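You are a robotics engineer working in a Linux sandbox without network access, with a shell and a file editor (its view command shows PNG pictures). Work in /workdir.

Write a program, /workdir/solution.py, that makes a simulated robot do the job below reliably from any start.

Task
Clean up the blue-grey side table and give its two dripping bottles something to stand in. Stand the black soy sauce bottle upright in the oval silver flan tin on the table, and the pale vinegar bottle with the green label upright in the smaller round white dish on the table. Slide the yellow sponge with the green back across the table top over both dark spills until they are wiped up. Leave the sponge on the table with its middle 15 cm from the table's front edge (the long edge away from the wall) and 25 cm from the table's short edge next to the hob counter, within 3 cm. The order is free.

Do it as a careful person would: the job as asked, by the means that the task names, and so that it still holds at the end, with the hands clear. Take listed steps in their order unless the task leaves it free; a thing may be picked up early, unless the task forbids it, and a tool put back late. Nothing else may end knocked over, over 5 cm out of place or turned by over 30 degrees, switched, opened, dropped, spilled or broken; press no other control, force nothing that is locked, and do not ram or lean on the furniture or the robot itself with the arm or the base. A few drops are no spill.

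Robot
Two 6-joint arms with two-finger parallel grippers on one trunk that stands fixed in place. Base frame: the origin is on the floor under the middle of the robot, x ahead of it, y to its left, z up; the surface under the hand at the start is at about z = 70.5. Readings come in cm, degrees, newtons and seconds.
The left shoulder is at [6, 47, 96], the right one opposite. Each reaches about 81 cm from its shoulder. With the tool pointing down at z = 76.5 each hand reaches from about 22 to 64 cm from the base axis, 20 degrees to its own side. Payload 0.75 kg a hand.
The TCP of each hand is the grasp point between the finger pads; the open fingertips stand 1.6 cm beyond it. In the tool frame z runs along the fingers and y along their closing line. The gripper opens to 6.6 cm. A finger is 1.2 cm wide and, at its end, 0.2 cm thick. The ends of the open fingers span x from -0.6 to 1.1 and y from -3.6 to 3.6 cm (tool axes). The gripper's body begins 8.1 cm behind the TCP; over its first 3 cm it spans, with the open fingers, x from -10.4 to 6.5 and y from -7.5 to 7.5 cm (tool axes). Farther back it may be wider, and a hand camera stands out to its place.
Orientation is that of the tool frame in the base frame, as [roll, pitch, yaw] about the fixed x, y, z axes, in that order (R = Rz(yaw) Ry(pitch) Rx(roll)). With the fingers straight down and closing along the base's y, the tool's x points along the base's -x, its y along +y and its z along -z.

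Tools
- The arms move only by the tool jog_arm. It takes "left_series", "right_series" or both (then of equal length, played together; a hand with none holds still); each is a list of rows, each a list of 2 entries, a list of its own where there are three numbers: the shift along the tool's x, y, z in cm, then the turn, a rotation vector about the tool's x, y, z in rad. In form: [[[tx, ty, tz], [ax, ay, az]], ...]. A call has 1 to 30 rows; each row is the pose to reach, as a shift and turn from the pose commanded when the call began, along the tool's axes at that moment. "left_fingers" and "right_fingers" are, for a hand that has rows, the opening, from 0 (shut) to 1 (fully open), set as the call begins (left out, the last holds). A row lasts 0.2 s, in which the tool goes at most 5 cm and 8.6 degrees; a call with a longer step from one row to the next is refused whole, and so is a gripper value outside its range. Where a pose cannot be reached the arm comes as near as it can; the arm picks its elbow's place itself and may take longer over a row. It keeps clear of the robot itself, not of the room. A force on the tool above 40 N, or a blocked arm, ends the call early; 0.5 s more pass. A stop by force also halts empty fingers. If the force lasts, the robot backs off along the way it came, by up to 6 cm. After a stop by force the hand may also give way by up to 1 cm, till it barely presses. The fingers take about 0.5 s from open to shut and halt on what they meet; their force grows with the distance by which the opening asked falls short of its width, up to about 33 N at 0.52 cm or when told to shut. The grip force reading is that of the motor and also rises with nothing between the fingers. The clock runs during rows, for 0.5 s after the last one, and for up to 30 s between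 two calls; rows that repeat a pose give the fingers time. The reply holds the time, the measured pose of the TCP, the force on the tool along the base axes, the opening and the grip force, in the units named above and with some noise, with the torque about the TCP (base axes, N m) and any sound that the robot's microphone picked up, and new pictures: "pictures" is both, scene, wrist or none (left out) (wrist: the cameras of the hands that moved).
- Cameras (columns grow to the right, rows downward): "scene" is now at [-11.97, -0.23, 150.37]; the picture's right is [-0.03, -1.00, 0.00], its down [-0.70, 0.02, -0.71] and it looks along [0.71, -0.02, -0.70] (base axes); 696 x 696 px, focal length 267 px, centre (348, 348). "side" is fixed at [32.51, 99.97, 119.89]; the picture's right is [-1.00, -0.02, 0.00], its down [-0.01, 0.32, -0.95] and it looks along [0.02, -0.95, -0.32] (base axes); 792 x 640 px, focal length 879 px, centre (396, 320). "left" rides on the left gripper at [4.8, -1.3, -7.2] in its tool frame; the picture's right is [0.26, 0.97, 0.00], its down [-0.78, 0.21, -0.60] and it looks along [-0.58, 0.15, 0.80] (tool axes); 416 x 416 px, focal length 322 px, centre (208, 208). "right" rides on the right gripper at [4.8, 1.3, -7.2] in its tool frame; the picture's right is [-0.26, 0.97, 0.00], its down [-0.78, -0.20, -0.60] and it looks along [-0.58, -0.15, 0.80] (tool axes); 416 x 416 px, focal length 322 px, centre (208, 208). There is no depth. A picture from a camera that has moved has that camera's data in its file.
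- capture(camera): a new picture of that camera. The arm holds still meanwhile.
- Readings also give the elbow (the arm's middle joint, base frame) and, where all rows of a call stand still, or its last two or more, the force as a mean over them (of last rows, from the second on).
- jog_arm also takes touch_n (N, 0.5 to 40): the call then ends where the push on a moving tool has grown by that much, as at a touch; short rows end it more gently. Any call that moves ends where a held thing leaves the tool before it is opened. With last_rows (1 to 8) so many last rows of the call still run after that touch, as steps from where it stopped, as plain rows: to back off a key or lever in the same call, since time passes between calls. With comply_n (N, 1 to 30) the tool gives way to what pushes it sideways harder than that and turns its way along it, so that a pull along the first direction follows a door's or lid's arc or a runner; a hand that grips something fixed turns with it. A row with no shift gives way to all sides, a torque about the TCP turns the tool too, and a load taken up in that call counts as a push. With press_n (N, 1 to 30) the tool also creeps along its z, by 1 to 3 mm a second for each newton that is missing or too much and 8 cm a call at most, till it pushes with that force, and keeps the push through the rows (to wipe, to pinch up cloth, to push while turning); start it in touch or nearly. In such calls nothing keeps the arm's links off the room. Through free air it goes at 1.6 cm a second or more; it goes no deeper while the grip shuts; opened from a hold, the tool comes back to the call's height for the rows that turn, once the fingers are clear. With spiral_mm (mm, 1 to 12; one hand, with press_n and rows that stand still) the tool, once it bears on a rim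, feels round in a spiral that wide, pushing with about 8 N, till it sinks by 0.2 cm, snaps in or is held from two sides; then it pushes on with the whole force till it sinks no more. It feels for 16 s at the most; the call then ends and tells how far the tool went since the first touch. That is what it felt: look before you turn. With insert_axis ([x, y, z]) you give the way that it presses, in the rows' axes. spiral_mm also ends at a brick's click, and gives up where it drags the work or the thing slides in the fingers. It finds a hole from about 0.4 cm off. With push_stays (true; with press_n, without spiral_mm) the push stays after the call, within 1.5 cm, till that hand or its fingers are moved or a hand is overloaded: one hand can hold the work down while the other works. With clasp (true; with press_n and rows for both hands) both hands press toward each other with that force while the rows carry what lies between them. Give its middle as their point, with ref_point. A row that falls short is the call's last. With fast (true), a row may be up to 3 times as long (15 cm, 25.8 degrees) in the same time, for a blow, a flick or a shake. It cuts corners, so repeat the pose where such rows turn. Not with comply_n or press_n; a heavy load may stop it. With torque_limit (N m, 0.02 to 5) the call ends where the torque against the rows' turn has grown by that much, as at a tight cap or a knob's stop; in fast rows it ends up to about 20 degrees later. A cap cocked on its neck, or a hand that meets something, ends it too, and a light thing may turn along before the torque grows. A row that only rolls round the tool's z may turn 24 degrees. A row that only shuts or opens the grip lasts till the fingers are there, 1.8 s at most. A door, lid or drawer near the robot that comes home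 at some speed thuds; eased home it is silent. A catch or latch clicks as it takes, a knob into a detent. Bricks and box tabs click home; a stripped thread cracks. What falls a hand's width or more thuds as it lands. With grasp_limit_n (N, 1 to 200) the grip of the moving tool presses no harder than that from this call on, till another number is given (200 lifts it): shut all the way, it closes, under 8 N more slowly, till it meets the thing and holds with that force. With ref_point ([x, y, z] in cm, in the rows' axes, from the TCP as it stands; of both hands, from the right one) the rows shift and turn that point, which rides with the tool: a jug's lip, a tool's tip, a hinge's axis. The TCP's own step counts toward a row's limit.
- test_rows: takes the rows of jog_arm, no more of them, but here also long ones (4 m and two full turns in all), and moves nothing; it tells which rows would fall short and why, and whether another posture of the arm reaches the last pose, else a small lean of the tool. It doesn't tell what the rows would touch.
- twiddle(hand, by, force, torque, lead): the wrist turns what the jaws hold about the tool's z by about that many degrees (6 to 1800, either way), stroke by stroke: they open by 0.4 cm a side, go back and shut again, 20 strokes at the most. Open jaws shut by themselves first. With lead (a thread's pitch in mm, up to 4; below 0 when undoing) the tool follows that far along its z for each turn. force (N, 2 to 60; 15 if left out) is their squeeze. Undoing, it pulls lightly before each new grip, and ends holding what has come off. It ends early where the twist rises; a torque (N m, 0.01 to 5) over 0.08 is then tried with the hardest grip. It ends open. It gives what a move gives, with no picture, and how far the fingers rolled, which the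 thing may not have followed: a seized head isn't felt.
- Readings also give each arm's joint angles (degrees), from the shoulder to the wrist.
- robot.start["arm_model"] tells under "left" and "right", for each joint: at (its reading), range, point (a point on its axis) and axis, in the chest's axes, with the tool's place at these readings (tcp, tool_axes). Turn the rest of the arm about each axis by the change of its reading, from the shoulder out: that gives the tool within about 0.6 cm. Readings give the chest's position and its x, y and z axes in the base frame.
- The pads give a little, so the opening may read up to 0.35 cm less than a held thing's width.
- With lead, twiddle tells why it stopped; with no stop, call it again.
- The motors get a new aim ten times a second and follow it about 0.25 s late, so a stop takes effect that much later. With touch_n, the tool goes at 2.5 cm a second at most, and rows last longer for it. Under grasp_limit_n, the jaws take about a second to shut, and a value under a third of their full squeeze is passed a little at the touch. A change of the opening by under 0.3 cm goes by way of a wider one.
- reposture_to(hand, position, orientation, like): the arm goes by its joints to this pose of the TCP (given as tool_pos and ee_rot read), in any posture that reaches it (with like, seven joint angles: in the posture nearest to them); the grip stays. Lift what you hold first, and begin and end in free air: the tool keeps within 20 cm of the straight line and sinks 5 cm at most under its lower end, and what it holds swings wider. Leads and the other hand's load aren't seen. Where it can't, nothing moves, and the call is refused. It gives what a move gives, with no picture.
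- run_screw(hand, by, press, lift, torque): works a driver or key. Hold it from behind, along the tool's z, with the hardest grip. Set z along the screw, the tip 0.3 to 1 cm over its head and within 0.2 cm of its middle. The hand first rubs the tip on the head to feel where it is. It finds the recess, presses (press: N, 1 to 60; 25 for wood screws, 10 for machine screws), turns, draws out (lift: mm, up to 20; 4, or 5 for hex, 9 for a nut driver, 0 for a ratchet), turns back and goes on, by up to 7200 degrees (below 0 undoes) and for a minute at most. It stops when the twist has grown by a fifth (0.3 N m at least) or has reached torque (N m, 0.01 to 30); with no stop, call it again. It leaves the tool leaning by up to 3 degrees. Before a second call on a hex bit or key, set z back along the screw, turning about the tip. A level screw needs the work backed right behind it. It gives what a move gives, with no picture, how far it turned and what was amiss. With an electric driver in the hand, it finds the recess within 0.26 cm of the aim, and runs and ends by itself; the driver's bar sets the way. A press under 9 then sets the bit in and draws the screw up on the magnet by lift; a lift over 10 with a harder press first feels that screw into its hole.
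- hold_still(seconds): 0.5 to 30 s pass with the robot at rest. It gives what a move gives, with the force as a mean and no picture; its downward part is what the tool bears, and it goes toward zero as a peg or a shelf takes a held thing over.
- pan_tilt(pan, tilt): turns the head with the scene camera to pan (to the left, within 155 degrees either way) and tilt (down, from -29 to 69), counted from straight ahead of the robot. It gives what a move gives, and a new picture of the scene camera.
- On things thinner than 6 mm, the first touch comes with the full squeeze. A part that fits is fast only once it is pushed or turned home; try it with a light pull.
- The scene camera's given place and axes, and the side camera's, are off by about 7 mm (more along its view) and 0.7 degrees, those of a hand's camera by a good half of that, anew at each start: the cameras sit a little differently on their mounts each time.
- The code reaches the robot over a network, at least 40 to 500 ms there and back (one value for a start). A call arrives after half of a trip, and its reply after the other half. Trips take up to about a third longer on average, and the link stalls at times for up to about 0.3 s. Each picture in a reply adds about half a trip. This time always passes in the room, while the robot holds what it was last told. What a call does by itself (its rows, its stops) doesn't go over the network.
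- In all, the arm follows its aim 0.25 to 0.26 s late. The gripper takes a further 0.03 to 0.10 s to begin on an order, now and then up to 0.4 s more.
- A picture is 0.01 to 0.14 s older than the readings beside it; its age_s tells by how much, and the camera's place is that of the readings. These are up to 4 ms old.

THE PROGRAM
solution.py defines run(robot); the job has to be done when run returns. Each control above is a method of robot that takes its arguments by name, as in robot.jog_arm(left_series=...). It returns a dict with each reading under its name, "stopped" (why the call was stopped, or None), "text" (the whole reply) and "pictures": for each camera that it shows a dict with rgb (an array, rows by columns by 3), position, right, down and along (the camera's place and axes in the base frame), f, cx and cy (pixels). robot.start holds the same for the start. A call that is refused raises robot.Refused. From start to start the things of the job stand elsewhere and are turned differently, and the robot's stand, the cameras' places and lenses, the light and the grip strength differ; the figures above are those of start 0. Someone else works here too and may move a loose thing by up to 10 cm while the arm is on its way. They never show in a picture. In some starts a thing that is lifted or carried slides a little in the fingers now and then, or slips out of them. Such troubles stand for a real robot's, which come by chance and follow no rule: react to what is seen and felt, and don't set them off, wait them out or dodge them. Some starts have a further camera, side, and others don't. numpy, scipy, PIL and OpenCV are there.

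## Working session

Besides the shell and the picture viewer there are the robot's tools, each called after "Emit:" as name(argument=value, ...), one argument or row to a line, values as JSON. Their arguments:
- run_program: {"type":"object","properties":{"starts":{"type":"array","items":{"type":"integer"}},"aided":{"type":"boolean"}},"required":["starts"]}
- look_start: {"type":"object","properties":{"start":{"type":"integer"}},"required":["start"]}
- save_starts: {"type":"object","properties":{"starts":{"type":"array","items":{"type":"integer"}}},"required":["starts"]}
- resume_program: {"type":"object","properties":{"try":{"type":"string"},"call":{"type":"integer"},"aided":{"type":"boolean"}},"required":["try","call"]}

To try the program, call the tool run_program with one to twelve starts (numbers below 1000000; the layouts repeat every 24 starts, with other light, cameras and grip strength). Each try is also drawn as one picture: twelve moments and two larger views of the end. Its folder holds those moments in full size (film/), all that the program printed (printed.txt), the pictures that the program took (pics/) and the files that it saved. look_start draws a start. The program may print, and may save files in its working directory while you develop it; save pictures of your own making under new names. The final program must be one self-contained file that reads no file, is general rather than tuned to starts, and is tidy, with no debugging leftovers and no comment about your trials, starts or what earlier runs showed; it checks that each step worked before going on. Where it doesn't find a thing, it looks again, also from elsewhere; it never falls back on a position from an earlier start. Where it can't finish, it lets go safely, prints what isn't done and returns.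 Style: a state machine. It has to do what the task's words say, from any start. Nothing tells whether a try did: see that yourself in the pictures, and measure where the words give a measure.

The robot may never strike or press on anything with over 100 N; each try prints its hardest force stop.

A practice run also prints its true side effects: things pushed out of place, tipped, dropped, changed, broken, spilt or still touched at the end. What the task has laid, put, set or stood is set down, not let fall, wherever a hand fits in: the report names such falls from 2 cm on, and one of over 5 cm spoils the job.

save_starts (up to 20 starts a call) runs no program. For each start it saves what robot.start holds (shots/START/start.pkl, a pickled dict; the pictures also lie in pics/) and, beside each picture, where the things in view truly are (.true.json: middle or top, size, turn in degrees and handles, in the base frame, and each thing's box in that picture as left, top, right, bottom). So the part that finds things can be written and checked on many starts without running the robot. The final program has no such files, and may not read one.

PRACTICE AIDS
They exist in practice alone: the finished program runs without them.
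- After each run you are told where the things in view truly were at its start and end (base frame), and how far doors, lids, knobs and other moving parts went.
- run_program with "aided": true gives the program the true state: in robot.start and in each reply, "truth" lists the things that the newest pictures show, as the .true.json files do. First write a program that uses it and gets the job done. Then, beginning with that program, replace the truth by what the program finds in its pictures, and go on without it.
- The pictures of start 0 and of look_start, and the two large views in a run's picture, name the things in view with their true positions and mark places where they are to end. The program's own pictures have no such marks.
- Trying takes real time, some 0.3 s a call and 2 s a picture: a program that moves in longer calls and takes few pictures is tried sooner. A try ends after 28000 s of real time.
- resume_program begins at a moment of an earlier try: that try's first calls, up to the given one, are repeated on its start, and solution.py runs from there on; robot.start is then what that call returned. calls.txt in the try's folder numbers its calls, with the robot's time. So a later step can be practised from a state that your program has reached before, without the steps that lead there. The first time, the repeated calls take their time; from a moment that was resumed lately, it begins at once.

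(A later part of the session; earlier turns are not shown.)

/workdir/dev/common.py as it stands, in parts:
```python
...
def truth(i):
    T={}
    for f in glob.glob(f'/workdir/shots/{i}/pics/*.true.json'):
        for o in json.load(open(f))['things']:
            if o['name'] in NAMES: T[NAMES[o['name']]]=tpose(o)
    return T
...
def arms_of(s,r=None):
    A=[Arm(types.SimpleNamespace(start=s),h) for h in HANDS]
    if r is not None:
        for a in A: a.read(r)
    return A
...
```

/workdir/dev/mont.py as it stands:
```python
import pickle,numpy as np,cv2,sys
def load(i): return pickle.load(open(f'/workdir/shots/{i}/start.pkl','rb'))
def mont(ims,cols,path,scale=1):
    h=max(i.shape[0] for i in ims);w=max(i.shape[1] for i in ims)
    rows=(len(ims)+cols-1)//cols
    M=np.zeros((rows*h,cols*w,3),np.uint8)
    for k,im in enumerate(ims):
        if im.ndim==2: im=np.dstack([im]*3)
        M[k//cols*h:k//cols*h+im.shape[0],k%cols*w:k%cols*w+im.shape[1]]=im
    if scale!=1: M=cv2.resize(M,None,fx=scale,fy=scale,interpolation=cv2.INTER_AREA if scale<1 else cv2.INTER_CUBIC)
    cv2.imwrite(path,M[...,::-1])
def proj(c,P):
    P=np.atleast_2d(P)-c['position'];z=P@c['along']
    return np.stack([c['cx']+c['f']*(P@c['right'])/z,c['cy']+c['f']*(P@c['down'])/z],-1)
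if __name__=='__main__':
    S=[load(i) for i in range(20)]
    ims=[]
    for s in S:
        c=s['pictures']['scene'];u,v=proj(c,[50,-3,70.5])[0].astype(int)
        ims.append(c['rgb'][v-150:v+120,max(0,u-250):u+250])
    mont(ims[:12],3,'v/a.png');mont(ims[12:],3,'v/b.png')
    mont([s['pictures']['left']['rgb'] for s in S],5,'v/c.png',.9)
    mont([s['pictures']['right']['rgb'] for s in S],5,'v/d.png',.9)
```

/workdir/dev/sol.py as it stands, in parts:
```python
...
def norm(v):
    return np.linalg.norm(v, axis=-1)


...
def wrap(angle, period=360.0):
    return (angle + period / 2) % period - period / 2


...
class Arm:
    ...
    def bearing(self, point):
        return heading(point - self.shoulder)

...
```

```bash
cd /workdir; cat parts/70_job.py
```

```text
# ---------------------------------------------------------------- the state machine

TRIES_PER_THING, SEARCHES, WIPING_ROUNDS, STEP_LIMIT = 7, 3, 4, 200
BOTTLE_WEIGHT = 4.5


class Job:
    """Each state is a method that checks its own outcome and returns the next state."""

    def __init__(self, robot):
        self.robot = robot
        self.arms = [Arm(robot, name) for name in HANDS]
        self.cameras = {arm: HandCamera(robot, arm) for arm in self.arms}
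        self.table = self.view = self.plan = None
        self.hold = None  # the held thing's pose in the tool frame
        self.tries = Counter()

    def run(self):
        state = State.LOOK
        for _ in range(STEP_LIMIT):
            if state is State.DONE:
                break
            try:
                state = getattr(self, state.name.lower())()
            except (Setback, self.robot.Refused) as setback:
                print(f"{state.name}: {setback}")
                state = State.LET_GO if state in (State.RECOVER, State.LET_GO) else State.RECOVER
        self.report()

    def report(self):
        if self.table is None:
            print("Not done: the table was not found, so nothing was handled.")
            return
        undone = [f"the {bottle} bottle is not seen upright in the {vessel}"
                  for bottle, vessel in VESSEL_OF.items() if not self.table.placed(bottle)]
        undone += ["the spills are not both seen wiped up"] * (not self.table.spills_wiped())
        undone += ["the sponge is not seen at its place"] * (not self.table.sponge_at_mark())
        print(f"Not done: {'; '.join(undone)}." if undone else "The job is done.")

    # ---- looking and choosing

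    def scene(self):
        """Take a new view with the scene camera and return the mask of the robot in it."""
        self.view = View(self.robot.capture(camera="scene")["pictures"]["scene"])
        return robot_mask(self.view, self.arms)

    def look(self):
        for arm in self.arms:
            arm.park()
        hidden = self.scene()
        if self.table is None:
            pose = locate_table(self.view, hidden)
            self.table = pose and Table(pose)
        if self.table:
            self.table.survey(self.view, hidden)
        if (not self.table or self.table.missing()) and self.tries[State.SEARCH] < SEARCHES:
            return State.SEARCH
        return State.CHOOSE if self.table else State.DONE

    def search(self):
        """Look from elsewhere: for the table by turning the head, for things on it with the hands' cameras."""
        self.tries[State.SEARCH] += 1
        if self.table is None:
            self.robot.pan_tilt(pan=(0, 12, -12)[self.tries[State.SEARCH] - 1], tilt=52)
            return State.LOOK
        for arm in reversed(self.arms):
            for inward in (55, 25):
                if set(self.table.missing()) - {"spill"}:
                    arm.move(arm.raised(inward, 36))
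                    seen = Table(self.table.pose)
                    seen.survey(*self.cameras[arm].look(shrink=2))
                    self.table.things.update({name: seen.things[name] for name in seen.things.keys() & self.table.missing()})
            arm.park()
        return State.LOOK if self.table.missing() else State.CHOOSE

    def choose(self):
        table = self.table
        jobs = [job for job in table.jobs()
                if job in table.things and table.goal(job) is not None and self.tries[job] < TRIES_PER_THING]
        if "sponge" in jobs and self.tries[State.WIPE] >= WIPING_ROUNDS and table.sponge_at_mark():
            jobs.remove("sponge")
        self.plan = next_step(table, self.arms, self.view, jobs)
        if self.plan is None:
            return State.DONE
        self.tries[self.plan.thing] += 1
        return self.plan.state

    def approach(self):
        """Bring the hand to where its camera sees the thing, as long as everything stays where it was."""
        arm, stand_off, before = self.plan.arm, self.plan.grasp @ STAND_OFF, dict(self.table.things)
        for pose in (arm.drawn_in(above(stand_off)), stand_off):
            arm.move(pose)
            hidden = self.scene()
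            self.table.survey(self.view, hidden)
            now = self.table.things
            moved = [name for name in (*VESSEL_OF, *VESSELS, "sponge")
                     if name in now and name in before and norm(now[name].pos - before[name].pos) > 1.5]
            if moved:
                raise Setback(f"no longer where it was: {', '.join(moved)}")
            self.table.things = dict(before)

    def holding(self):
        arm = self.plan.arm
        return arm.squeeze > 4 and arm.width > 1.5

    def check_hold(self):
        if not self.holding():
            raise Setback(f"the {self.plan.thing} is not in the fingers")

    # ---- the sponge

    def draw_sponge(self):
        """Press the fingertips on the sponge's back and slide it along the table."""
        arm, sponge, goal = self.plan.arm, self.table.things["sponge"], self.plan.goal
        self.approach()
        self.cameras[arm].sight_sponge(sponge)
        arm.grip(0.35)
        arm.move(self.plan.grasp.shifted(1.5 * UP), pace=1.5)
        end = fingertips_on(arm, goal + 0.6 * unit(goal - sponge.pos), pitch_of(self.plan.grasp))
        arm.move(self.plan.grasp.shifted(-1.1 * UP), end.shifted(-1.1 * UP), pace=1.2, free=False)
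        arm.move(arm.pose.shifted(4 * UP), pace=0.8)
        return State.LOOK

    def take_sponge(self):
        arm, grip = self.plan.arm, sponge_grip(pitch_of(self.plan.grasp))
        steps = straddling(self.plan.grasp @ grip.inverse(), grip, self.plan.side, STRADDLE)
        self.approach()
        self.cameras[arm].sight_sponge(self.table.things["sponge"])
        arm.settle(steps[0], 0.3)
        arm.move(*steps[1:], pace=0.6, free=False)
        if arm.pose.pos[2] > steps[-1].pos[2] + 0.6:
            raise Setback("a finger has landed on the sponge")
        self.hold = grip.inverse()
        arm.grip(PINCH / FULL_OPENING)
        arm.move(steps[-1].shifted(CARRY_HEIGHT * UP), pace=1.0)
        self.check_hold()
        return State.WIPE

    def wipe(self):
        """Hold the sponge aside and look at the spills; wipe over those that still show."""
        arm, table = self.plan.arm, self.table
        aside = facing(arm, table.pose.world(MARK + [3, 7, CARRY_HEIGHT]))
        arm.move(aside @ self.hold.inverse())
        self.check_hold()
        table.things["sponge"] = aside
        hidden = self.scene()
        table.survey(self.view, hidden, "sponge")
        table.inspect_spills(self.view, hidden)
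        self.tries[State.WIPE] += 1
        if not table.spills or self.tries[State.WIPE] > WIPING_ROUNDS:
            return State.LAY_SPONGE
        for spill in sorted(table.spills, key=lambda spill: -norm(spill.mean(0) - table.mark)):
            self.rub(spill)
        return State.WIPE

    def rub(self, spill):
        arm, grip = self.plan.arm, self.hold.inverse()
        room, strokes = best_strokes(self.table, arm, grip, spill)
        if room < MARGINS[-1] - 1:
            raise Setback("there is no room to wipe")
        hands = [pose @ grip for pose in strokes]
        arm.move(hands[0].shifted(2.5 * UP))
        arm.lower(hands[0].shifted(0.8 * UP), 2.4)
        press = (arm.pose.pos[2] - hands[0].pos[2] - 0.65) * UP
        arm.move(*(hand.shifted(press) for hand in hands), pace=1.3, free=False)
        arm.move(hands[-1].shifted(2.5 * UP))
        self.check_hold()

    def lay_sponge(self):
        self.put_sponge(self.table.mark)
        return State.LOOK

    def put_sponge(self, point):
        arm, grip = self.plan.arm, self.hold.inverse()
        sponge = facing(arm, point)
        side = max((1, -1), key=lambda side: min(self.table.clearance(arm.balls(pose), "sponge")
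                                                 for pose in straddling(sponge, grip, side, UNSTRADDLE)))
        hand = sponge @ grip
        arm.move(hand.shifted(2.5 * UP))
        arm.lower(hand.shifted(0.8 * UP), 2.4)
        self.release()
        arm.move(*straddling(arm.pose @ grip.inverse(), grip, side, UNSTRADDLE), pace=0.8)

    # ---- the bottles

    def take_bottle(self):
        arm, bottle = self.plan.arm, self.table.things[self.plan.thing]
        camera, neck = self.cameras[arm], bottle.world(NECK_LEVEL * UP)
        self.approach()
        camera.sight_cap(bottle)
        grasp = arm.straightened(self.plan.grasp, neck)
        arm.move(grasp @ Pose(-5.5 * UP), grasp, pace=1.2)
        camera.sight_cap(bottle)
        arm.settle(arm.straightened(self.plan.grasp, neck), 0.25)
        self.hold = arm.pose.inverse() @ bottle
        arm.grip(0)
        self.check_hold()
        self.measure_hold()
        arm.pose = arm.pose.shifted((bottle.pos - arm.pose.world(self.hold.pos)) * UP)
        arm.load = BOTTLE_WEIGHT
        arm.settle(arm.pose.shifted((TABLE_Z + CARRY_HEIGHT - bottle.pos[2]) * UP), 0.5)
        return State.CARRY_BOTTLE

    def measure_hold(self):
        """Follow any slide of the bottle in the fingers."""
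        cap = self.hold @ Pose(CAP_LEVEL * UP)
        self.hold = self.hold.shifted(self.cameras[self.plan.arm].held_cap(cap) - cap.pos)

    def watch_bottle(self):
        """Look at the held bottle and the table; tell whether the scene camera sees the bottle."""
        arm, name = self.plan.arm, self.plan.thing
        self.check_hold()
        self.measure_hold()
        hidden, guess, cap = self.scene(), arm.pose @ self.hold, CAP_LEVEL * UP
        fit = fit_outline(self.view, partial(bottle_outline, name), guess, freedom([0.5, 0.5, 0], [5, 5, 0], cap),
                          10, (4, 3, 2, 2), hidden | self.table.screened(self.view, name, guess.pos))
        seen = fit.seen > 0.3 and fit.support > 0.65
        if seen:
            arm.pose = arm.pose.shifted(at_height(fit.pose.world(cap) - guess.world(cap), 0))
            self.hold = arm.pose.inverse() @ fit.pose
        self.table.things[name] = arm.pose @ self.hold
        self.table.survey(self.view, hidden, name)
        return seen

    def upright_at(self, foot):
        """The hand's pose that has the held bottle upright with its foot at a point."""
        return self.plan.arm.straightened(Pose(foot) @ self.hold.inverse(), foot)

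    def carry_to(self, goal):
        arm, name = self.plan.arm, self.plan.thing
        routes = (bottle_route(self.table, arm, name, pitch_of(self.plan.grasp), goal, margin) for margin in (4, *MARGINS))
        route = next(filter(None, routes), None)
        if route:
            arm.move(*(self.upright_at(point) for point in route), pace=1.5)
        return bool(route)

    def carry_bottle(self):
        """Carry the bottle until it is seen upright over the middle of its vessel, or to its free spot."""
        table, name, goal = self.table, self.plan.thing, self.plan.goal
        if not table.seat_at(goal):
            self.watch_bottle()
            self.put_bottle_aside(goal)
            return State.LOOK
        for attempt in range(8):
            seen = self.watch_bottle() or attempt > 3
            bottle = table.things[name]
            if table.goal(name) is not None:
                goal = table.goal(name)
                over = norm((bottle.pos - goal)[:2]) < 0.5 and lean_of(bottle.rot[:, 2]) < 2.5
                if seen and over and table.rim_seen[VESSEL_OF[name]]:
                    return State.STAND_BOTTLE
            if not self.carry_to(goal):
                raise Setback("there is no way to the vessel")
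        raise Setback("the bottle is not seen over its vessel")

    def stand_bottle(self):
        arm, name = self.plan.arm, self.plan.thing
        vessel, goal = VESSELS[VESSEL_OF[name]], self.table.goal(name)
        hand = self.upright_at(goal + (vessel.height + 0.4) * UP)
        arm.settle(hand, 0.2)
        arm.lower(hand, vessel.height + 2)
        self.measure_hold()
        if arm.pose.world(self.hold.pos)[2] - TABLE_Z < (vessel.seat + vessel.height) / 2:
            self.release()
            return State.LOOK
        self.tries[State.STAND_BOTTLE] += 1
        if self.tries[State.STAND_BOTTLE] % 3 == 0:
            raise Setback("the bottle does not go down into its vessel")
        arm.settle(self.upright_at(goal + CARRY_HEIGHT * UP), 0.5)
        return State.CARRY_BOTTLE

    def put_bottle_aside(self, near):
        arm = self.plan.arm
        for spot in self.table.free_spots(self.plan.thing, near)[:30]:
            if self.carry_to(spot):
                hand = self.upright_at(spot + 1.5 * UP)
                arm.move(hand, pace=1.0, free=False)
                arm.lower(hand, 3.5)
                self.release()
                return
        raise Setback("no free spot is in reach")

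    # ---- letting go

    def release(self):
        arm = self.plan.arm
        self.table.things[self.plan.thing], self.hold = arm.pose @ self.hold, None
        arm.grip(1)

    def recover(self):
        """Put down on a free spot whatever is still held, so that everything can be seen afresh."""
        if self.hold is None:
            return State.LOOK
        arm, name = self.plan.arm, self.plan.thing
        place = arm.pose.world(self.hold.pos)
        if not self.holding() or (name in VESSEL_OF and not arm.load):
            self.release()
            return State.LOOK
        arm.move(arm.pose.shifted((TABLE_Z + CARRY_HEIGHT - place[2]) * UP), pace=1.0)
        self.table.things[name] = arm.pose @ self.hold
        if name == "sponge":
            self.put_sponge(self.table.free_spots(name, self.table.mark)[0])
        else:
            self.put_bottle_aside(at_height(place, TABLE_Z))
        return State.LOOK

    def let_go(self):
        """The last resort: set the held thing down right where it is."""
        if self.hold is not None:
            try:
                self.plan.arm.lower(self.plan.arm.pose, CARRY_HEIGHT + 2)
            finally:
                self.release()
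        return State.LOOK


def run(robot):
    Job(robot).run()
```

```bash
cd /workdir; cat dev/dbg.py dev/build.sh dev/ed.py; cat dev/mock.py; cat dev/tr.py
```

```text
# ================= development only
import pickle as _pickle, time as _time, traceback as _tb
np.set_printoptions(precision=2,suppress=True,linewidth=250)
class Spy:
    def __init__(s,robot):
        s._r=robot;s.start=robot.start;s.Refused=robot.Refused;s.log=[('start',{},robot.start)];s.last=robot.start;s.notes=[]
    def __getattr__(s,name):
        def call(**k):
            r=getattr(s._r,name)(**k);s.log.append((name,k,r))
            if 'time_s' in r: s.last=r
            return r
        return call
def _pp(p): return (p.pos.copy(),p.rot.copy())
def run(robot):
    R=Spy(robot);t0=_time.time();G=globals()
    def wrapm(cls,name,after,before=None):
        f=getattr(cls,name)
        def g(self,*a,**k):
            if before: before(self,*a,**k)
            try: return f(self,*a,**k)
            finally: after(self,*a,**k)
        setattr(cls,name,g)
    def n(): return len(R.log)-1
    def mv(a,*p,**k): print('  ',n(),a.name[0],'t',R.last['time_s'],'at',a.pose.pos,'miss',a.pose.pos-p[-1].pos,turn_vector(a.pose.rot@p[-1].rot.T).round(1),'F',R.last[a.name+'_force'],'w',a.width,a.squeeze,'j',np.array(a.angles)[4:])
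    wrapm(Arm,'move',mv)
    wrapm(Arm,'grip',lambda a,o:print('  ',n(),'grip',round(o,2),a.width,a.squeeze,a.pose.pos))
    def st(name):
        def before(j): print('==',name,n(),'t',R.last['time_s'],'real %.0f'%(_time.time()-t0))
        def after(j):
            if name=='choose' and j.plan: print('   plan',j.plan.state.name,j.plan.thing,j.plan.arm.name,round(pitch_of(j.plan.grasp)),j.plan.goal,j.plan.side)
        wrapm(Job,name,after,before)
    for s in State:
        if s is not State.DONE: st(s.name.lower())
    def sv(t,view,hidden,held=None):
        print('  ',n(),'survey',*['%s %s%s'%(k,p.pos[:2].round(1),' z%.1f lean %.1f'%(p.pos[2]-TABLE_Z,lean_of(p.rot[:,2])) if k in VESSEL_OF else ' %.0f'%p.yaw if k in('sponge','tin') else '') for k,p in sorted(t.things.items())],{k:round(v,2) for k,v in t.rim_seen.items()},'mark',t.mark[:2].round(1),[(s.mean(0)[:2].round(1).tolist(),len(s)//16) for s in t.spills])
        R.notes.append(('survey',n(),_pp(view.camera),_pp(t.pose),{k:_pp(p) for k,p in t.things.items()},list(t.spills),list(t.wiped),np.packbits(hidden),held))
    wrapm(Table,'survey',sv)
    wrapm(Table,'inspect_spills',lambda t,v,h:print('   spills left',len(t.spills),'film',[round(float(film_contrast(v,s)),2) for s in t.spills+t.wiped]))
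    fo=G['fit_outline'];last=[]
    def spyfit(view,outline,*a,**k):
        f=fo(view,outline,*a,**k);who=[x.name for x in _tb.extract_stack(limit=6)]
        if 'survey' not in who and 'g' not in who[-2:] and {'sight','held_cap'}&set(who) or who[-2]=='watch_bottle':
            print('  ',n(),'fit',who[-2],'%.2f %.2f'%f[1:],f.pose.pos,turn_vector(f.pose.rot@a[0].rot.T).round(1),'from',a[0].pos)
            R.notes.append(('fit',n(),_pp(view.camera),getattr(outline,'func',outline).__name__,getattr(outline,'args',()),_pp(f.pose)))
        return f
    G['fit_outline']=spyfit
    wrapm(HandCamera,'sight',lambda c,*a:print('      error',c.arm.error.pos,turn_vector(c.arm.error.rot).round(1),'mount %.2f'%c.support))
    wrapm(Job,'measure_hold',lambda j:print('      cap in hand',j.hold.world(CAP_LEVEL*UP),'foot',j.plan.arm.pose.world(j.hold.pos)-TABLE_Z*UP))
    try: Job(R).run()
    finally:
        print('real %.0f cpu %.0f'%(_time.time()-t0,_time.process_time()))
        _pickle.dump(R.log,open('log.pkl','wb'));_pickle.dump(R.notes,open('notes.pkl','wb'))
cat /workdir/parts/*.py > /workdir/dev/sol.py
[ "$1" = dbg ] && cat /workdir/dev/sol.py /workdir/dev/dbg.py > /workdir/solution.py
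[ "$1" = final ] && cp /workdir/dev/sol.py /workdir/solution.py
true
import glob
def sub(a,b):
    hits=[p for p in glob.glob('/workdir/parts/*.py') if a in open(p).read()]
    assert len(hits)==1,(a,hits);s=open(hits[0]).read();assert s.count(a)==1,(a,s.count(a));open(hits[0],'w').write(s.replace(a,b))
from common import *
import sol,time
class Mock:
    class Refused(Exception): pass
    def __init__(m,i,stop_at=()):
        m.start=s=load(i);T=truth(i);m.c=c=T['table'].pos;m.table=T['table'];m.T={n:T[n] for n in('soy','vinegar','tin','dish','sponge')}
        m.T['caddy']=Pose(c+[17,35,0]);m.T['spare bottle']=Pose(c+[7,-30,0]);m.A={a.name:a for a in arms_of(s)}
        m.cmd={h:m.A[h].command for h in HANDS};m.p={h:m.A[h].reading for h in HANDS};m.w=dict.fromkeys(HANDS,6.6);m.held={};m.t=0;m.n=0;m.stop_at=stop_at;m.rub=0;m.room=9;m.reach=0;m.pics=0
    def reply(m,stopped=None):
        r=dict(m.start,stopped=stopped,time_s=round(m.t,1))
        for h in HANDS:
            r[h+'_tool_pos']=m.p[h].pos.round(2);r[h+'_ee_rot']=Rotation.from_matrix(m.p[h].rot).as_euler('xyz',degrees=True).round(1);r[h+'_width']=m.w[h];r[h+'_grip_force']=20*(h in m.held)
        return r
    def go(m,h,c):
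        a=m.A[h];m.cmd[h]=c;a.load=4.5*(m.held.get(h,[0])[0] in VESSEL_OF);j=a.joints(c)+a.sag(c);old=a.joints(m.p[h]);p=a.pose_at(j+np.clip(wrap(old-j,180),-FRICTION,FRICTION))
        m.reach=max(m.reach,norm(a.wrist(c)-a.shoulder));S=m.T['sponge']
        if h in m.held:
            n,hold=m.held[h];q=p@hold;floor=70.5+sum(VESSELS[v].seat for v in VESSELS if norm((q.pos-m.T[v].pos)[:2])<2)
            if q.pos[2]<floor: p=p.shifted((floor-q.pos[2])*UP);m.rub+=n=='sponge'
            m.T[n]=p@hold
        elif m.w[h]<3 and p.world(FINGER_END)[2]<73.2 and norm(p.world(FINGER_END)-S.pos)<5: m.T['sponge']=S.shifted(at_height(p.pos-m.p[h].pos,0))
        m.p[h]=p;tb=Table(m.table);tb.things=m.T;n=m.job.plan.thing if m.job.plan else None
        m.room=min(m.room,loaded_clearance(tb,a,p,n,m.T[n]) if h in m.held else tb.clearance(a.balls(p),n))
    def jog_arm(m,**k):
        h='left' if 'left_series' in k else 'right';o=m.cmd[h];m.n+=1;rows=k[h+'_series'];m.t+=.8+.2*len(rows);assert len(rows)<=30
        stop=m.n in m.stop_at
        if h+'_fingers' in k:
            m.w[h]=6.6*k[h+'_fingers']
            if m.w[h]>6 and h in m.held:
                n=m.held.pop(h)[0];q=m.T[n]
                if q.pos[2]>72: print('DROP',n,q.pos)
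                m.T[n]=Pose(at_height(q.pos,70.5),turn(q.yaw*UP))
            elif m.w[h]<6:
                for n,z in(('soy',20.3),('vinegar',20.3),('sponge',2.5)):
                    if norm(m.T[n].pos+z*UP-m.p[h].pos)<2.5: m.held[h]=(n,m.p[h].inverse()@(m.T[n] if z>5 else Pose(at_height(m.p[h].world(FINGER_END),70.5),m.T[n].rot)));m.w[h]=max(m.w[h],2.4)
        for t,r in rows[:len(rows)//2] if stop else rows:
            c=o@Pose(np.array(t),turn(np.degrees(r)));assert norm(c.pos-m.cmd[h].pos)<5 and norm(turn_vector(c.rot@m.cmd[h].rot.T))<8.6;m.go(h,c)
        return m.reply('force' if stop else None)
    def reposture_to(m,hand,position,orientation,like):
        m.go(hand,Pose(np.array(position),Rotation.from_euler('xyz',orientation,degrees=True).as_matrix()));return m.reply()
    def capture(m,camera): m.t+=.5;m.pics+=1;return m.start
def survey(t,view,hidden,held=None):
    t.things.update({n:p for n,p in M.T.items() if n!=held});t.rim_seen=dict.fromkeys(VESSELS,1.)
    if 'spill' in t.missing(): t.spills=[M.c+d+ellipse(3.25,3.75,0) for d in([-23,25,0],[-24,11,0])]
def inspect(t,v,h):
    if M.rub>100: t.wiped,t.spills=t.wiped+t.spills,[]
Table.survey=survey;Table.inspect_spills=inspect;sol.locate_table=lambda v,h:M.table
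HandCamera.calibrate=HandCamera.sight_cap=HandCamera.sight_sponge=lambda *a:None
HandCamera.held_cap=lambda c,e:M.p[c.arm.name].local(M.T[M.job.plan.thing].world(CAP_LEVEL*UP))
sol.fit_outline=lambda v,o,*a,**k:Fit(M.T[o.args[0]],1,1)
def trial(i,stop_at=(),jitter=0):
    global M
    M=Mock(i,stop_at)
    if jitter:
        tb=Table(M.table);tb.things=M.T;n=np.random.choice(['soy','vinegar','tin','dish','sponge'])
        for _ in range(100):
            q=M.T[n].shifted(turn(np.random.rand()*360*UP)[:,0]*np.random.uniform(5,10));b=posts_of(n,q);b[:,2]=70.5
            if tb.inset(q.pos)>4 and tb.clearance(b,n)>1: M.T[n]=q;print('  moved',n,q.pos[:2]-M.c[:2]);break
    M.job=Job(M);t0=time.time();M.job.run();print(i,stop_at,'sim %.0f calls %d room %.1f reach %.1f cpu %.1f'%(M.t,M.n,M.room,M.reach,time.time()-t0),{k:v for k,v in M.job.tries.items() if type(k) is str})
if __name__=='__main__':
    for i in range(20): trial(i,tuple(np.random.randint(3,70,2).tolist()) if 'stop' in sys.argv else (),'jit' in sys.argv)
"""tr.py RUN name: the true poses of a thing when they change"""
from common import *
d=glob.glob('/workdir/runs/'+sys.argv[1]+'*')[0];L=pickle.load(open(d+'/log.pkl','rb'))
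for name in sys.argv[2:]:
  old=None
  for i,(n,k,r) in enumerate(L):
    for o in r.get('truth') or []:
        if NAMES.get(o['name'])==name:
            s=(o['centre'],o.get('tilt'),o.get('top_z'),round(tpose(o).yaw))
            if s!=old: print(name,i,*s)
            old=s
```

```bash
cd /workdir; cat dev/t22.py dev/t23.py dev/common.py; cat dev/exp_base.py | head -80; ls shots runs/005_start0 runs/005_start0/film
```

```text
from common import *
import time
TB=[]
for i,s,T,pic,tv,hid in cases():
    v=View(pic);tb=Table(T['table']);tb.things={n:T[n] for n in('soy','vinegar','tin','dish','sponge')}
    c=T['table'].pos;tb.things['caddy']=Pose(c+[17,35,0]);tb.things['spare bottle']=Pose(c+[7,-30,0])
    tb.spills=[c+d+ellipse(3.25,3.75,0) for d in([-23,25,0],[-24,11,0])];A=arms_of(s)
    out=[f"{i} wipe {[(round(r,1),round(wrap(st[0].yaw-A[0].bearing(sp.mean(0))))) for sp in tb.spills for r,st in [best_strokes(tb,A[0],sponge_grip(70),sp)]]}".replace('np.float64','')];t0=time.time()
    for k in range(7):
        jobs=tb.jobs()
        if not jobs: break
        p=next_step(tb,A,v,jobs)
        if not p: out.append('FAIL');break
        m=[m for m in MARGINS if Planner(A,v,m).first_step(tb,jobs)][:1]
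        out.append(f"{p.state.name[:4]} {p.thing[:3]} {p.arm.name[0]}{pitch_of(p.grasp):.0f}"+(f" spin{p.arm.spin(p.grasp):.0f}" if p.side else '')+('' if m==[2.5] else str(m)))
        tb.things[p.thing]=Pose(p.goal,tb.things[p.thing].rot)
        if p.state==State.TAKE_SPONGE: tb.wiped,tb.spills=tb.spills,[]
    print(*out,'%.1fs'%(time.time()-t0),sep=' | ')
from common import *
import sol
s=load(0);A=arms_of(s);a=A[0]
for cx,cy in product((53,58,63),(-10,0,5)):
  c=np.array([cx,cy,70.5]);tb=Table(Pose(c))
  for p in(70,80,90):
    sol.SPONGE_GRASP=G=Pose(0.9 * UP, hand_rotation(0, p)) @ Pose(-FINGER_END);o=[]
    for d in([-23,25,0],[-24,11,0]):
        sp=c+d+ellipse(3.25,3.75,0);r=[]
        for sw in range(-90,91,15):
            st=strokes_over(sp,facing(a,sp.mean(0),sw));co=st[:2]+st[-2:]
            r.append('%4.1f'%min(loaded_clearance(tb,a,q@G,'sponge',q) for q in co) if all(a.reaches(q@G,-1) for q in co) else '   -')
        o.append(' '.join(r))
    print(cx,cy,p,*o,sep=' | ')
import json,pickle,glob,sys
from sol import *
from mont import mont,load
np.set_printoptions(precision=2,suppress=True,linewidth=170)
NAMES={'soy sauce bottle':'soy','cane vinegar bottle':'vinegar','flan mould':'tin','dipping dish':'dish','sponge':'sponge','side table top':'table'}
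def tpose(o):
    if 'top' in o: return Pose(np.array(o['top']))
    if 'corners' in o:
        c=np.array(o['corners'])[:,:2];e=max([c[1]-c[0],c[2]-c[1]],key=norm);yaw=heading(e)
    else: yaw=o.get('yaw',0)
    return Pose(at_height(o['centre'],70.5),turn(UP*yaw))
def truth(i):
    T={}
    for f in glob.glob(f'/workdir/shots/{i}/pics/*.true.json'):
        for o in json.load(open(f))['things']:
            if o['name'] in NAMES: T[NAMES[o['name']]]=tpose(o)
    return T
OUT={'soy':partial(capped_bottle_outline,'soy'),'vinegar':partial(capped_bottle_outline,'vinegar'),'tin':partial(vessel_outline,'tin'),'dish':partial(vessel_outline,'dish'),'sponge':sponge_outline,'table':table_outline}
def world_outline(T,eye):
    return [Edge(e.tone,e.contrast,p.world(e.points),p.world(e.inner)) for n,p in T.items() for e in OUT[n](p.local(eye))]
def draw(view,items,k=3,crop=None,gain=90):
    im=cv2.resize(np.clip(view.rgb*gain,0,255).astype(np.uint8),None,fx=k,fy=k,interpolation=cv2.INTER_CUBIC)
    for o,p in items:
        for e in o(p.local(view.camera.pos)):
            for u,v in (view.project(p.world(e.points))+.5)*k:
                if abs(u)<1e4 and abs(v)<1e4: cv2.circle(im,(int(u),int(v)),1,(255,0,255),-1)
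    if crop is not None:
        (u,v),a,b=((view.project(crop[0]))*k).astype(int),int(crop[1]*k),int(crop[2]*k)
        im=im[max(0,v-b):v+b,max(0,u-a):u+a]
    return im
def true_view(pic,T,search=6,rot=1,cam=None,hidden=None,reaches=(4,3,2,2),slack=1,shift=.7):
    v=View(pic,cam);c=Pose(v.camera.pos)
    Tl={n:c.inverse()@p for n,p in T.items()}
    f=fit_outline(v,partial(world_outline,Tl),c,freedom([shift]*3,[rot]*3),search,reaches,hidden,slack)
    old=v.camera;v.camera=c@f.pose.inverse()@v.camera
    return v,f,v.camera.pos-old.pos,turn_vector(v.camera.rot@old.rot.T)
def tool(s,h): return Pose(np.array(s[h+'_tool_pos']),Rotation.from_euler('xyz',s[h+'_ee_rot'],degrees=True).as_matrix())
def mount_of(s,h):
    pic=s['pictures'][h];v=View(pic);t=tool(s,h)
    f=fit_outline(v,finger_outline,t,freedom([.3]*3,[.3]*3),35,(10,6,3,2),slack=2)
    return f.pose.inverse()@v.camera,f
def fmask(v,tp):
    return v.cover(*[tp.world(np.array([[-.2,3.25,1.75],[1.2,3.25,1.75],[1.2,3.7,1.75],[-1.2,3.25,-4.5],[2.4,3.25,-4.5],[2.4,7,-4.5],[-1.2,7,-4.5]])*[1,s,1]) for s in(-1,1)])
def draw_table(v,tb,k=3,r=(220,95)):
    im=draw(v,[(OUT[n],p) for n,p in tb.things.items() if n in OUT]+[(table_outline,tb.pose)],k)
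    for sp in tb.spills:
        for u,w in (v.project(sp[::3])+.5)*k: cv2.circle(im,(int(u),int(w)),0,(0,255,255),-1)
    for n in('caddy','spare bottle'):
        if n in tb.things:
            for u,w in (v.project(bodies_of(n,tb.things[n])[0])+.5)*k: cv2.circle(im,(int(u),int(w)),1,(255,255,0),-1)
    u,w=((v.project(tb.mark)+.5)*k).astype(int);cv2.drawMarker(im,(int(u),int(w)),(255,255,255),0,8)
    u,w=(v.project(tb.pose.pos-[6,0,0])*k).astype(int);return im[max(0,w-int(r[1]*k)):w+int(r[1]*k),max(0,u-int(r[0]*k)):u+int(r[0]*k)]
import types
def arms_of(s,r=None):
    A=[Arm(types.SimpleNamespace(start=s),h) for h in HANDS]
    if r is not None:
        for a in A: a.read(r)
    return A
def cases():
    C=[Pose(*c) for c in pickle.load(open('/workdir/dev/tv.pkl','rb'))]
    for i in range(20):
        s=load(i);pic=s['pictures']['scene'];v=View(pic)
        yield i,s,truth(i),pic,View(pic,C[i]),grow(robot_mask(v,arms_of(s))&v.colour('black'),2)
import pickle, numpy as np
from scipy.spatial.transform import Rotation as Rot
np.set_printoptions(precision=2,suppress=True,linewidth=160)
SH={'left':np.array([6,47.,96]),'right':np.array([6,-47.,96])}
def tool_R(az,pitch,roll=0):
    a,p=np.radians(az),np.radians(pitch)
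    z=np.array([np.cos(a)*np.cos(p),np.sin(a)*np.cos(p),-np.sin(p)]);y=np.array([-np.sin(a),np.cos(a),0])
    return np.stack([np.cross(y,z),y,z],1)@Rot.from_euler('z',roll,degrees=True).as_matrix()
class B:
    def __init__(s,robot):
        s.r=robot;s.last=robot.start;s.log=[('start',{},robot.start)];s.T={};s.upd(robot.start)
    def upd(s,r):
        t=r.get('truth') or []
        if isinstance(t,dict): t=t.get('things',[])
        for o in t: s.T[o['name']]=o
    def call(s,name,**k):
        try: r=getattr(s.r,name)(**k)
        except s.r.Refused as e:
            print('REFUSED',name,e);return None
        s.log.append((name,k,r));s.upd(r)
        if 'left_tool_pos' in r or 'right_tool_pos' in r: s.last={**s.last,**r}
        if r.get('stopped'): print('STOPPED',r['stopped'])
        return r
    def pose(s,h): return np.array(s.last[h+'_tool_pos']),Rot.from_euler('xyz',s.last[h+'_ee_rot'],degrees=True).as_matrix()
    def rows(s,h,p,R,step=3,hold=1):
        p0,R0=s.pose(h);d=R0.T@(np.array(p)-p0);w=Rot.from_matrix(R0.T@R).as_rotvec() if R is not None else np.zeros(3)
        n=int(min(30-hold,max(1,np.ceil(max(np.linalg.norm(d)/step,np.degrees(np.linalg.norm(w))/7)))))
        return [[(d*t).tolist(),(w*t).tolist()] for t in list(np.arange(1,n+1)/n)+[1]*hold]
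    def move(s,h,p,R=None,step=3,hold=1,f=None,tag='',**k):
        k[h+'_series']=s.rows(h,p,R,step,hold)
        if f is not None:k[h+'_fingers']=f
        r=s.call('jog_arm',**k);p1,R1=s.pose(h)
        print(len(s.log)-1,tag,h,'t',s.last['time_s'],'at',p1,'err',p1-p,np.degrees(Rot.from_matrix(R1@R.T).as_rotvec()) if R is not None else '','F',s.last[h+'_force'],'w',s.last[h+'_width'],s.last[h+'_grip_force'])
        return r
    def save(s): pickle.dump(s.log,open('log.pkl','wb'))
runs/005_start0:
calls.txt
film
film.png
log.pkl
notes.pkl
pics
printed.txt
solution.py

runs/005_start0/film:
00_0s.png
01_17s.png
02_46s.png
03_69s.png
04_88s.png
05_121s.png
06_143s.png
07_184s.png
08_207s.png
09_239s.png
10_283s.png
11_284s.png

shots:
0
1
10
11
12
13
14
15
16
17
18
19
2
3
4
5
6
7
8
9
```

View /workdir/start0/pics/000_scene.png

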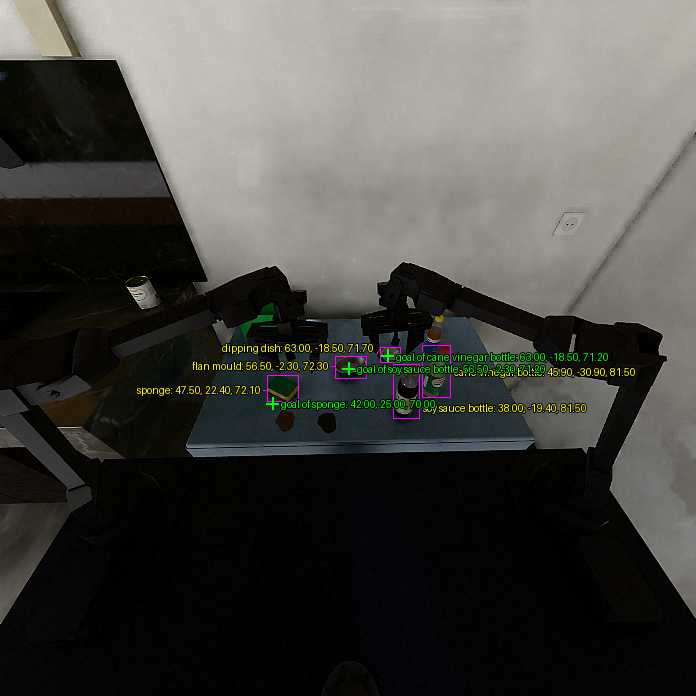

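```bash
cd /workdir/dev; sh build.sh; cat > t24.py <<'E'
from common import *
for i in range(20):
    T=truth(i);c=T['table'].pos;s=load(i);A=arms_of(s);a=A[0];S=T['sponge']
    print(i,'c',c[:2],'sponge',S.pos[:2].round(1),'rel',(S.pos-c)[:2].round(1),'yaw %.0f'%wrap(S.yaw,180),'bear %.0f'%a.bearing(S.pos),'dist %.0f'%norm((S.pos-a.shoulder)[:2]),'| black %.0f brown %.0f mark %.0f'%tuple(norm((c+d-a.shoulder)[:2]) for d in([-24,11,0],[-23,25,0],[-16,30,0])),'|',*[(n,(T[n].pos-c)[:2].round(0).tolist()) for n in('soy','vinegar','tin','dish')],'side' in s['pictures'])
E
python t24.py; cat /workdir/shots/0/pics/*scene*.true.json | head -c 2500
```

```text
0 c [58. -5.] sponge [47.5 22.4] rel [-10.5  27.4] yaw 60 bear -31 dist 48 | black 50 brown 40 mark 42 | ('soy', [-20.0, -14.0]) ('vinegar', [-12.0, -26.0]) ('tin', [-2.0, 3.0]) ('dish', [5.0, -14.0]) True
1 c [63. -5.] sponge [54.1  8.9] rel [-8.9 13.9] yaw -16 bear -38 dist 61 | black 53 brown 43 mark 47 | ('soy', [-26.0, 0.0]) ('vinegar', [-22.0, -24.0]) ('tin', [-2.0, -0.0]) ('dish', [-8.0, -18.0]) True
2 c [53.  0.] sponge [45.9 23.7] rel [-7.1 23.7] yaw 5 bear -30 dist 46 | black 43 brown 33 mark 35 | ('soy', [-10.0, 1.0]) ('vinegar', [-25.0, -30.0]) ('tin', [4.0, 8.0]) ('dish', [-7.0, -17.0]) True
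3 c [58.  0.] sponge [58.5 23.6] rel [ 0.5 23.6] yaw 48 bear -24 dist 57 | black 46 brown 36 mark 40 | ('soy', [-20.0, -6.0]) ('vinegar', [-16.0, -24.0]) ('tin', [2.0, 8.0]) ('dish', [-10.0, -5.0]) True
4 c [58.  0.] sponge [47.7 24.7] rel [-10.3  24.7] yaw -55 bear -28 dist 47 | black 46 brown 36 mark 40 | ('soy', [-27.0, -8.0]) ('vinegar', [-16.0, -20.0]) ('tin', [-10.0, 5.0]) ('dish', [0.0, -9.0]) True
5 c [ 58. -10.] sponge [51.4 10.1] rel [-6.6 20.1] yaw -35 bear -39 dist 58 | black 54 brown 43 mark 45 | ('soy', [-26.0, 1.0]) ('vinegar', [-18.0, -31.0]) ('tin', [-6.0, 0.0]) ('dish', [5.0, -19.0]) True
6 c [58.  0.] sponge [47.5 29.4] rel [-10.5  29.4] yaw 38 bear -23 dist 45 | black 46 brown 36 mark 40 | ('soy', [-26.0, -1.0]) ('vinegar', [-22.0, -31.0]) ('tin', [-3.0, 4.0]) ('dish', [-3.0, -20.0]) True
7 c [ 58. -10.] sponge [48.8 11.1] rel [-9.2 21.1] yaw -59 bear -40 dist 56 | black 54 brown 43 mark 45 | ('soy', [-25.0, -8.0]) ('vinegar', [-26.0, -23.0]) ('tin', [-4.0, 3.0]) ('dish', [-16.0, -23.0]) True
8 c [58.  5.] sponge [55.7 26.5] rel [-2.3 21.5] yaw -32 bear -22 dist 54 | black 42 brown 34 mark 38 | ('soy', [-26.0, -2.0]) ('vinegar', [-13.0, -24.0]) ('tin', [6.0, 6.0]) ('dish', [-11.0, -11.0]) True
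9 c [63.  0.] sponge [61.6 21.8] rel [-1.4 21.8] yaw -80 bear -24 dist 61 | black 49 brown 40 mark 44 | ('soy', [-21.0, -1.0]) ('vinegar', [-18.0, -27.0]) ('tin', [-2.0, -2.0]) ('dish', [-5.0, -19.0]) True
10 c [53. -5.] sponge [41.6  1.5] rel [-11.4   6.5] yaw -55 bear -52 dist 58 | black 47 brown 36 mark 38 | ('soy', [-24.0, -3.0]) ('vinegar', [-23.0, -22.0]) ('tin', [6.0, 7.0]) ('dish', [-6.0, -10.0]) True
11 c [63.  0.] sponge [60.9 16.3] rel [-2.1 16.3] yaw -65 bear -29 dist 63 | black 49 brown 40 mark 44 | ('soy', [-18.0, -14.0]) ('vinegar', [-13.0, -26.0]) ('tin', [-14.0, 2.0]) ('dish', [-4.0, -10.0]) True
12 c [ 63. -10.] sponge [63.1 10.9] rel [ 0.1 20.9] yaw 67 bear -32 dist 68 | black 57 brown 47 mark 49 | ('soy', [-27.0, 1.0]) ('vinegar', [-18.0, -24.0]) ('tin', [5.0, -6.0]) ('dish', [-4.0, -25.0]) True
13 c [ 58. -10.] sponge [54.1 17.5] rel [-3.9 27.5] yaw 89 bear -32 dist 56 | black 54 brown 43 mark 45 | ('soy', [-13.0, 3.0]) ('vinegar', [-21.0, -14.0]) ('tin', [-1.0, -0.0]) ('dish', [1.0, -20.0]) True
14 c [58. -5.] sponge [50.6 16.1] rel [-7.4 21.1] yaw 17 bear -35 dist 54 | black 50 brown 40 mark 42 | ('soy', [-21.0, -4.0]) ('vinegar', [-19.0, -24.0]) ('tin', [-0.0, 2.0]) ('dish', [-2.0, -16.0]) True
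15 c [63. -5.] sponge [59.3  6.7] rel [-3.7 11.7] yaw -10 bear -37 dist 67 | black 53 brown 43 mark 47 | ('soy', [-27.0, -2.0]) ('vinegar', [-19.0, -30.0]) ('tin', [-7.0, -1.0]) ('dish', [-0.0, -20.0]) True
16 c [63. -5.] sponge [62.2 16.6] rel [-0.8 21.6] yaw -27 bear -28 dist 64 | black 53 brown 43 mark 47 | ('soy', [-23.0, -1.0]) ('vinegar', [-22.0, -18.0]) ('tin', [-9.0, 3.0]) ('dish', [6.0, -14.0]) True
17 c [53.  0.] sponge [48.8 17.7] rel [-4.2 17.7] yaw 77 bear -34 dist 52 | black 43 brown 33 mark 35 | ('soy', [-18.0, -6.0]) ('vinegar', [-25.0, -18.0]) ('tin', [4.0, 0.0]) ('dish', [-16.0, -17.0]) True
18 c [53.  0.] sponge [50.3 18.2] rel [-2.7 18.2] yaw -41 bear -33 dist 53 | black 43 brown 33 mark 35 | ('soy', [-27.0, -1.0]) ('vinegar', [-25.0, -10.0]) ('tin', [-1.0, 1.0]) ('dish', [-6.0, -16.0]) True
19 c [53. -5.] sponge [48.1 22.9] rel [-4.9 27.9] yaw 54 bear -30 dist 48 | black 47 brown 36 mark 38 | ('soy', [-22.0, -5.0]) ('vinegar', [-14.0, -23.0]) ('tin', [-5.0, 4.0]) ('dish', [-3.0, -19.0]) True
{"time_s": 0.0, "things": [{"name": "soy sauce bottle", "centre": [38.0, -19.4, 81.5], "size": [6.2, 6.2, 22.0], "yaw": -164.0, "tilt": 0, "foot_top_z": [70.5, 92.5], "box": [393, 364, 419, 418]}, {"name": "flan mould", "centre": [56.5, -2.3, 72.3], "size": [12.2, 8.0, 3.6], "yaw": 110.0, "tilt": 0, "foot_top_z": [70.5, 74.1], "box": [335, 356, 366, 378]}, {"name": "cane vinegar bottle", "centre": [45.9, -30.9, 81.5], "size": [6.2, 6.2, 22.0], "yaw": -67.0, "tilt": 0, "foot_top_z": [70.5, 92.5], "box": [422, 345, 450, 397]}, {"name": "dipping dish", "centre": [63.0, -18.5, 71.7], "size": [8.0, 7.6, 2.4], "yaw": 88.0, "tilt": 0, "foot_top_z": [70.5, 72.9], "box": [380, 347, 400, 362]}, {"name": "sponge", "centre": [47.5, 22.4, 72.1], "corners": [[47.8, 17.0, 70.8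], [52.3, 24.8, 73.4], [47.2, 27.8, 70.8], [42.7, 20.0, 70.8]], "top_z": 73.7, "box": [267, 375, 298, 401]}, {"name": "side table top", "top": [58.0, -5.0, 70.5], "size": [54.0, 100.0], "yaw": -180.0}]}
```

```bash
cd /workdir/dev; grep -n "draw_sponge" -A16 ../runs/005_start3/printed.txt | cut -c1-230 | head -50; python tr.py 005_start3 sponge | head
```

```text
7:== draw_sponge 5 t 8.3 real 23
8-   6 l t 12.0 at [ 52.91  26.65 102.28] miss [ 0.2   0.04 -0.22] [ 0.  -0.1  0.3] F [-14.5, 6.5, -3.2] w 6.6 0.0 j [-0.3 43.1  0.4]
9-   7 survey caddy [74.1 32.9] dish [48.9 -4.7] soy [38.7 -5.8] z0.0 lean 0.7 spare bottle [ 66.  -29.8] sponge [59.1 23.8] 48 tin [60.7  7.6] 83 vinegar [ 42.1 -23.3] z0.0 lean 0.3 {'tin': 1.0, 'dish': 0.36} mark [43.3 29.7] [([
10-   8 l t 15.3 at [52.54 26.37 81.28] miss [-0.17 -0.24 -0.  ] [-0.2  0.1 -0.1] F [1.5, -1.5, 6.4] w 6.6 0.0 j [0.3 7.4 0. ]
11-   9 survey caddy [76.3 28.2] dish [48.9 -4.7] soy [38.7 -5.8] z0.0 lean 0.7 spare bottle [ 66.1 -29.8] sponge [59.1 23.9] 48 tin [60.8  7.6] 84 vinegar [ 42.1 -23.3] z0.0 lean 0.3 {'tin': 1.0, 'dish': 0.36} mark [43.3 29.7] [(
12-   10 fit <genexpr> 1.00 1.00 [58.07 23.79 70.46] [-1.4  0.7  0.9] from [57.7  24.09 70.5 ]
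13-   10 fit <genexpr> 0.58 0.16 [68.61 28.56 70.8 ] [-1.  -1.3  2.2] from [66.57 27.98 70.5 ]
14-      error [ 0.92 -0.13  0.03] [ 1.6 -0.1 -0.9] mount 0.95
15-   11 grip 0.35 2.3 0.1 [53.38 26.24 81.26]
16-   12 l t 19.3 at [59.15 23.84 77.33] miss [ 0.11 -0.02  0.22] [-0.1  0.1  0.1] F [-12.3, 5.1, 6.1] w 2.3 0.0 j [ 4.4 10.9 -2.6]
17-   13 l t 24.0 at [42.53 30.08 73.85] miss [-0.12  0.17 -0.66] [0.6 0.8 0.4] F [10.5, -4.2, -13.4] w 2.3 0.1 j [ -1.3 -17.8   3. ]
18-   14 l t 25.9 at [42.34 30.19 77.29] miss [-0.19  0.11 -0.56] [ 0.2  0.6 -0.1] F [9.7, -4.6, -14.2] w 2.3 0.0 j [ -2.6 -10.6   4.3]
19-== look 14 t 25.9 real 81
20-   15 l t 31.4 at [ 30.27  37.89 107.4 ] miss [-0.15 -0.19 -0.1 ] [-0.4  0.3 -0.5] F [2.1, -1.4, -7.4] w 2.3 0.1 j [ 2.  92.5 -0.1]
21-   16 grip 1 6.6 0.1 [ 30.27  37.93 107.43]
22-   17 survey caddy [74.7 36.4] dish [48.9 -4.7] soy [38.7 -5.8] z0.0 lean 0.8 spare bottle [ 66.  -29.7] tin [60.7  7.6] 84 vinegar [ 42.1 -23.3] z0.0 lean 0.3 {'tin': 1.0, 'dish': 0.36} mark [43.3 29.7] [([35.5, 24.9], 36), ([
23-== search 17 t 32.8 real 104
sponge 0 [58.5, 23.6, 72.1] None 73.7 48
sponge 13 [52.1, 26.7, 73.8] None 77.0 61
```

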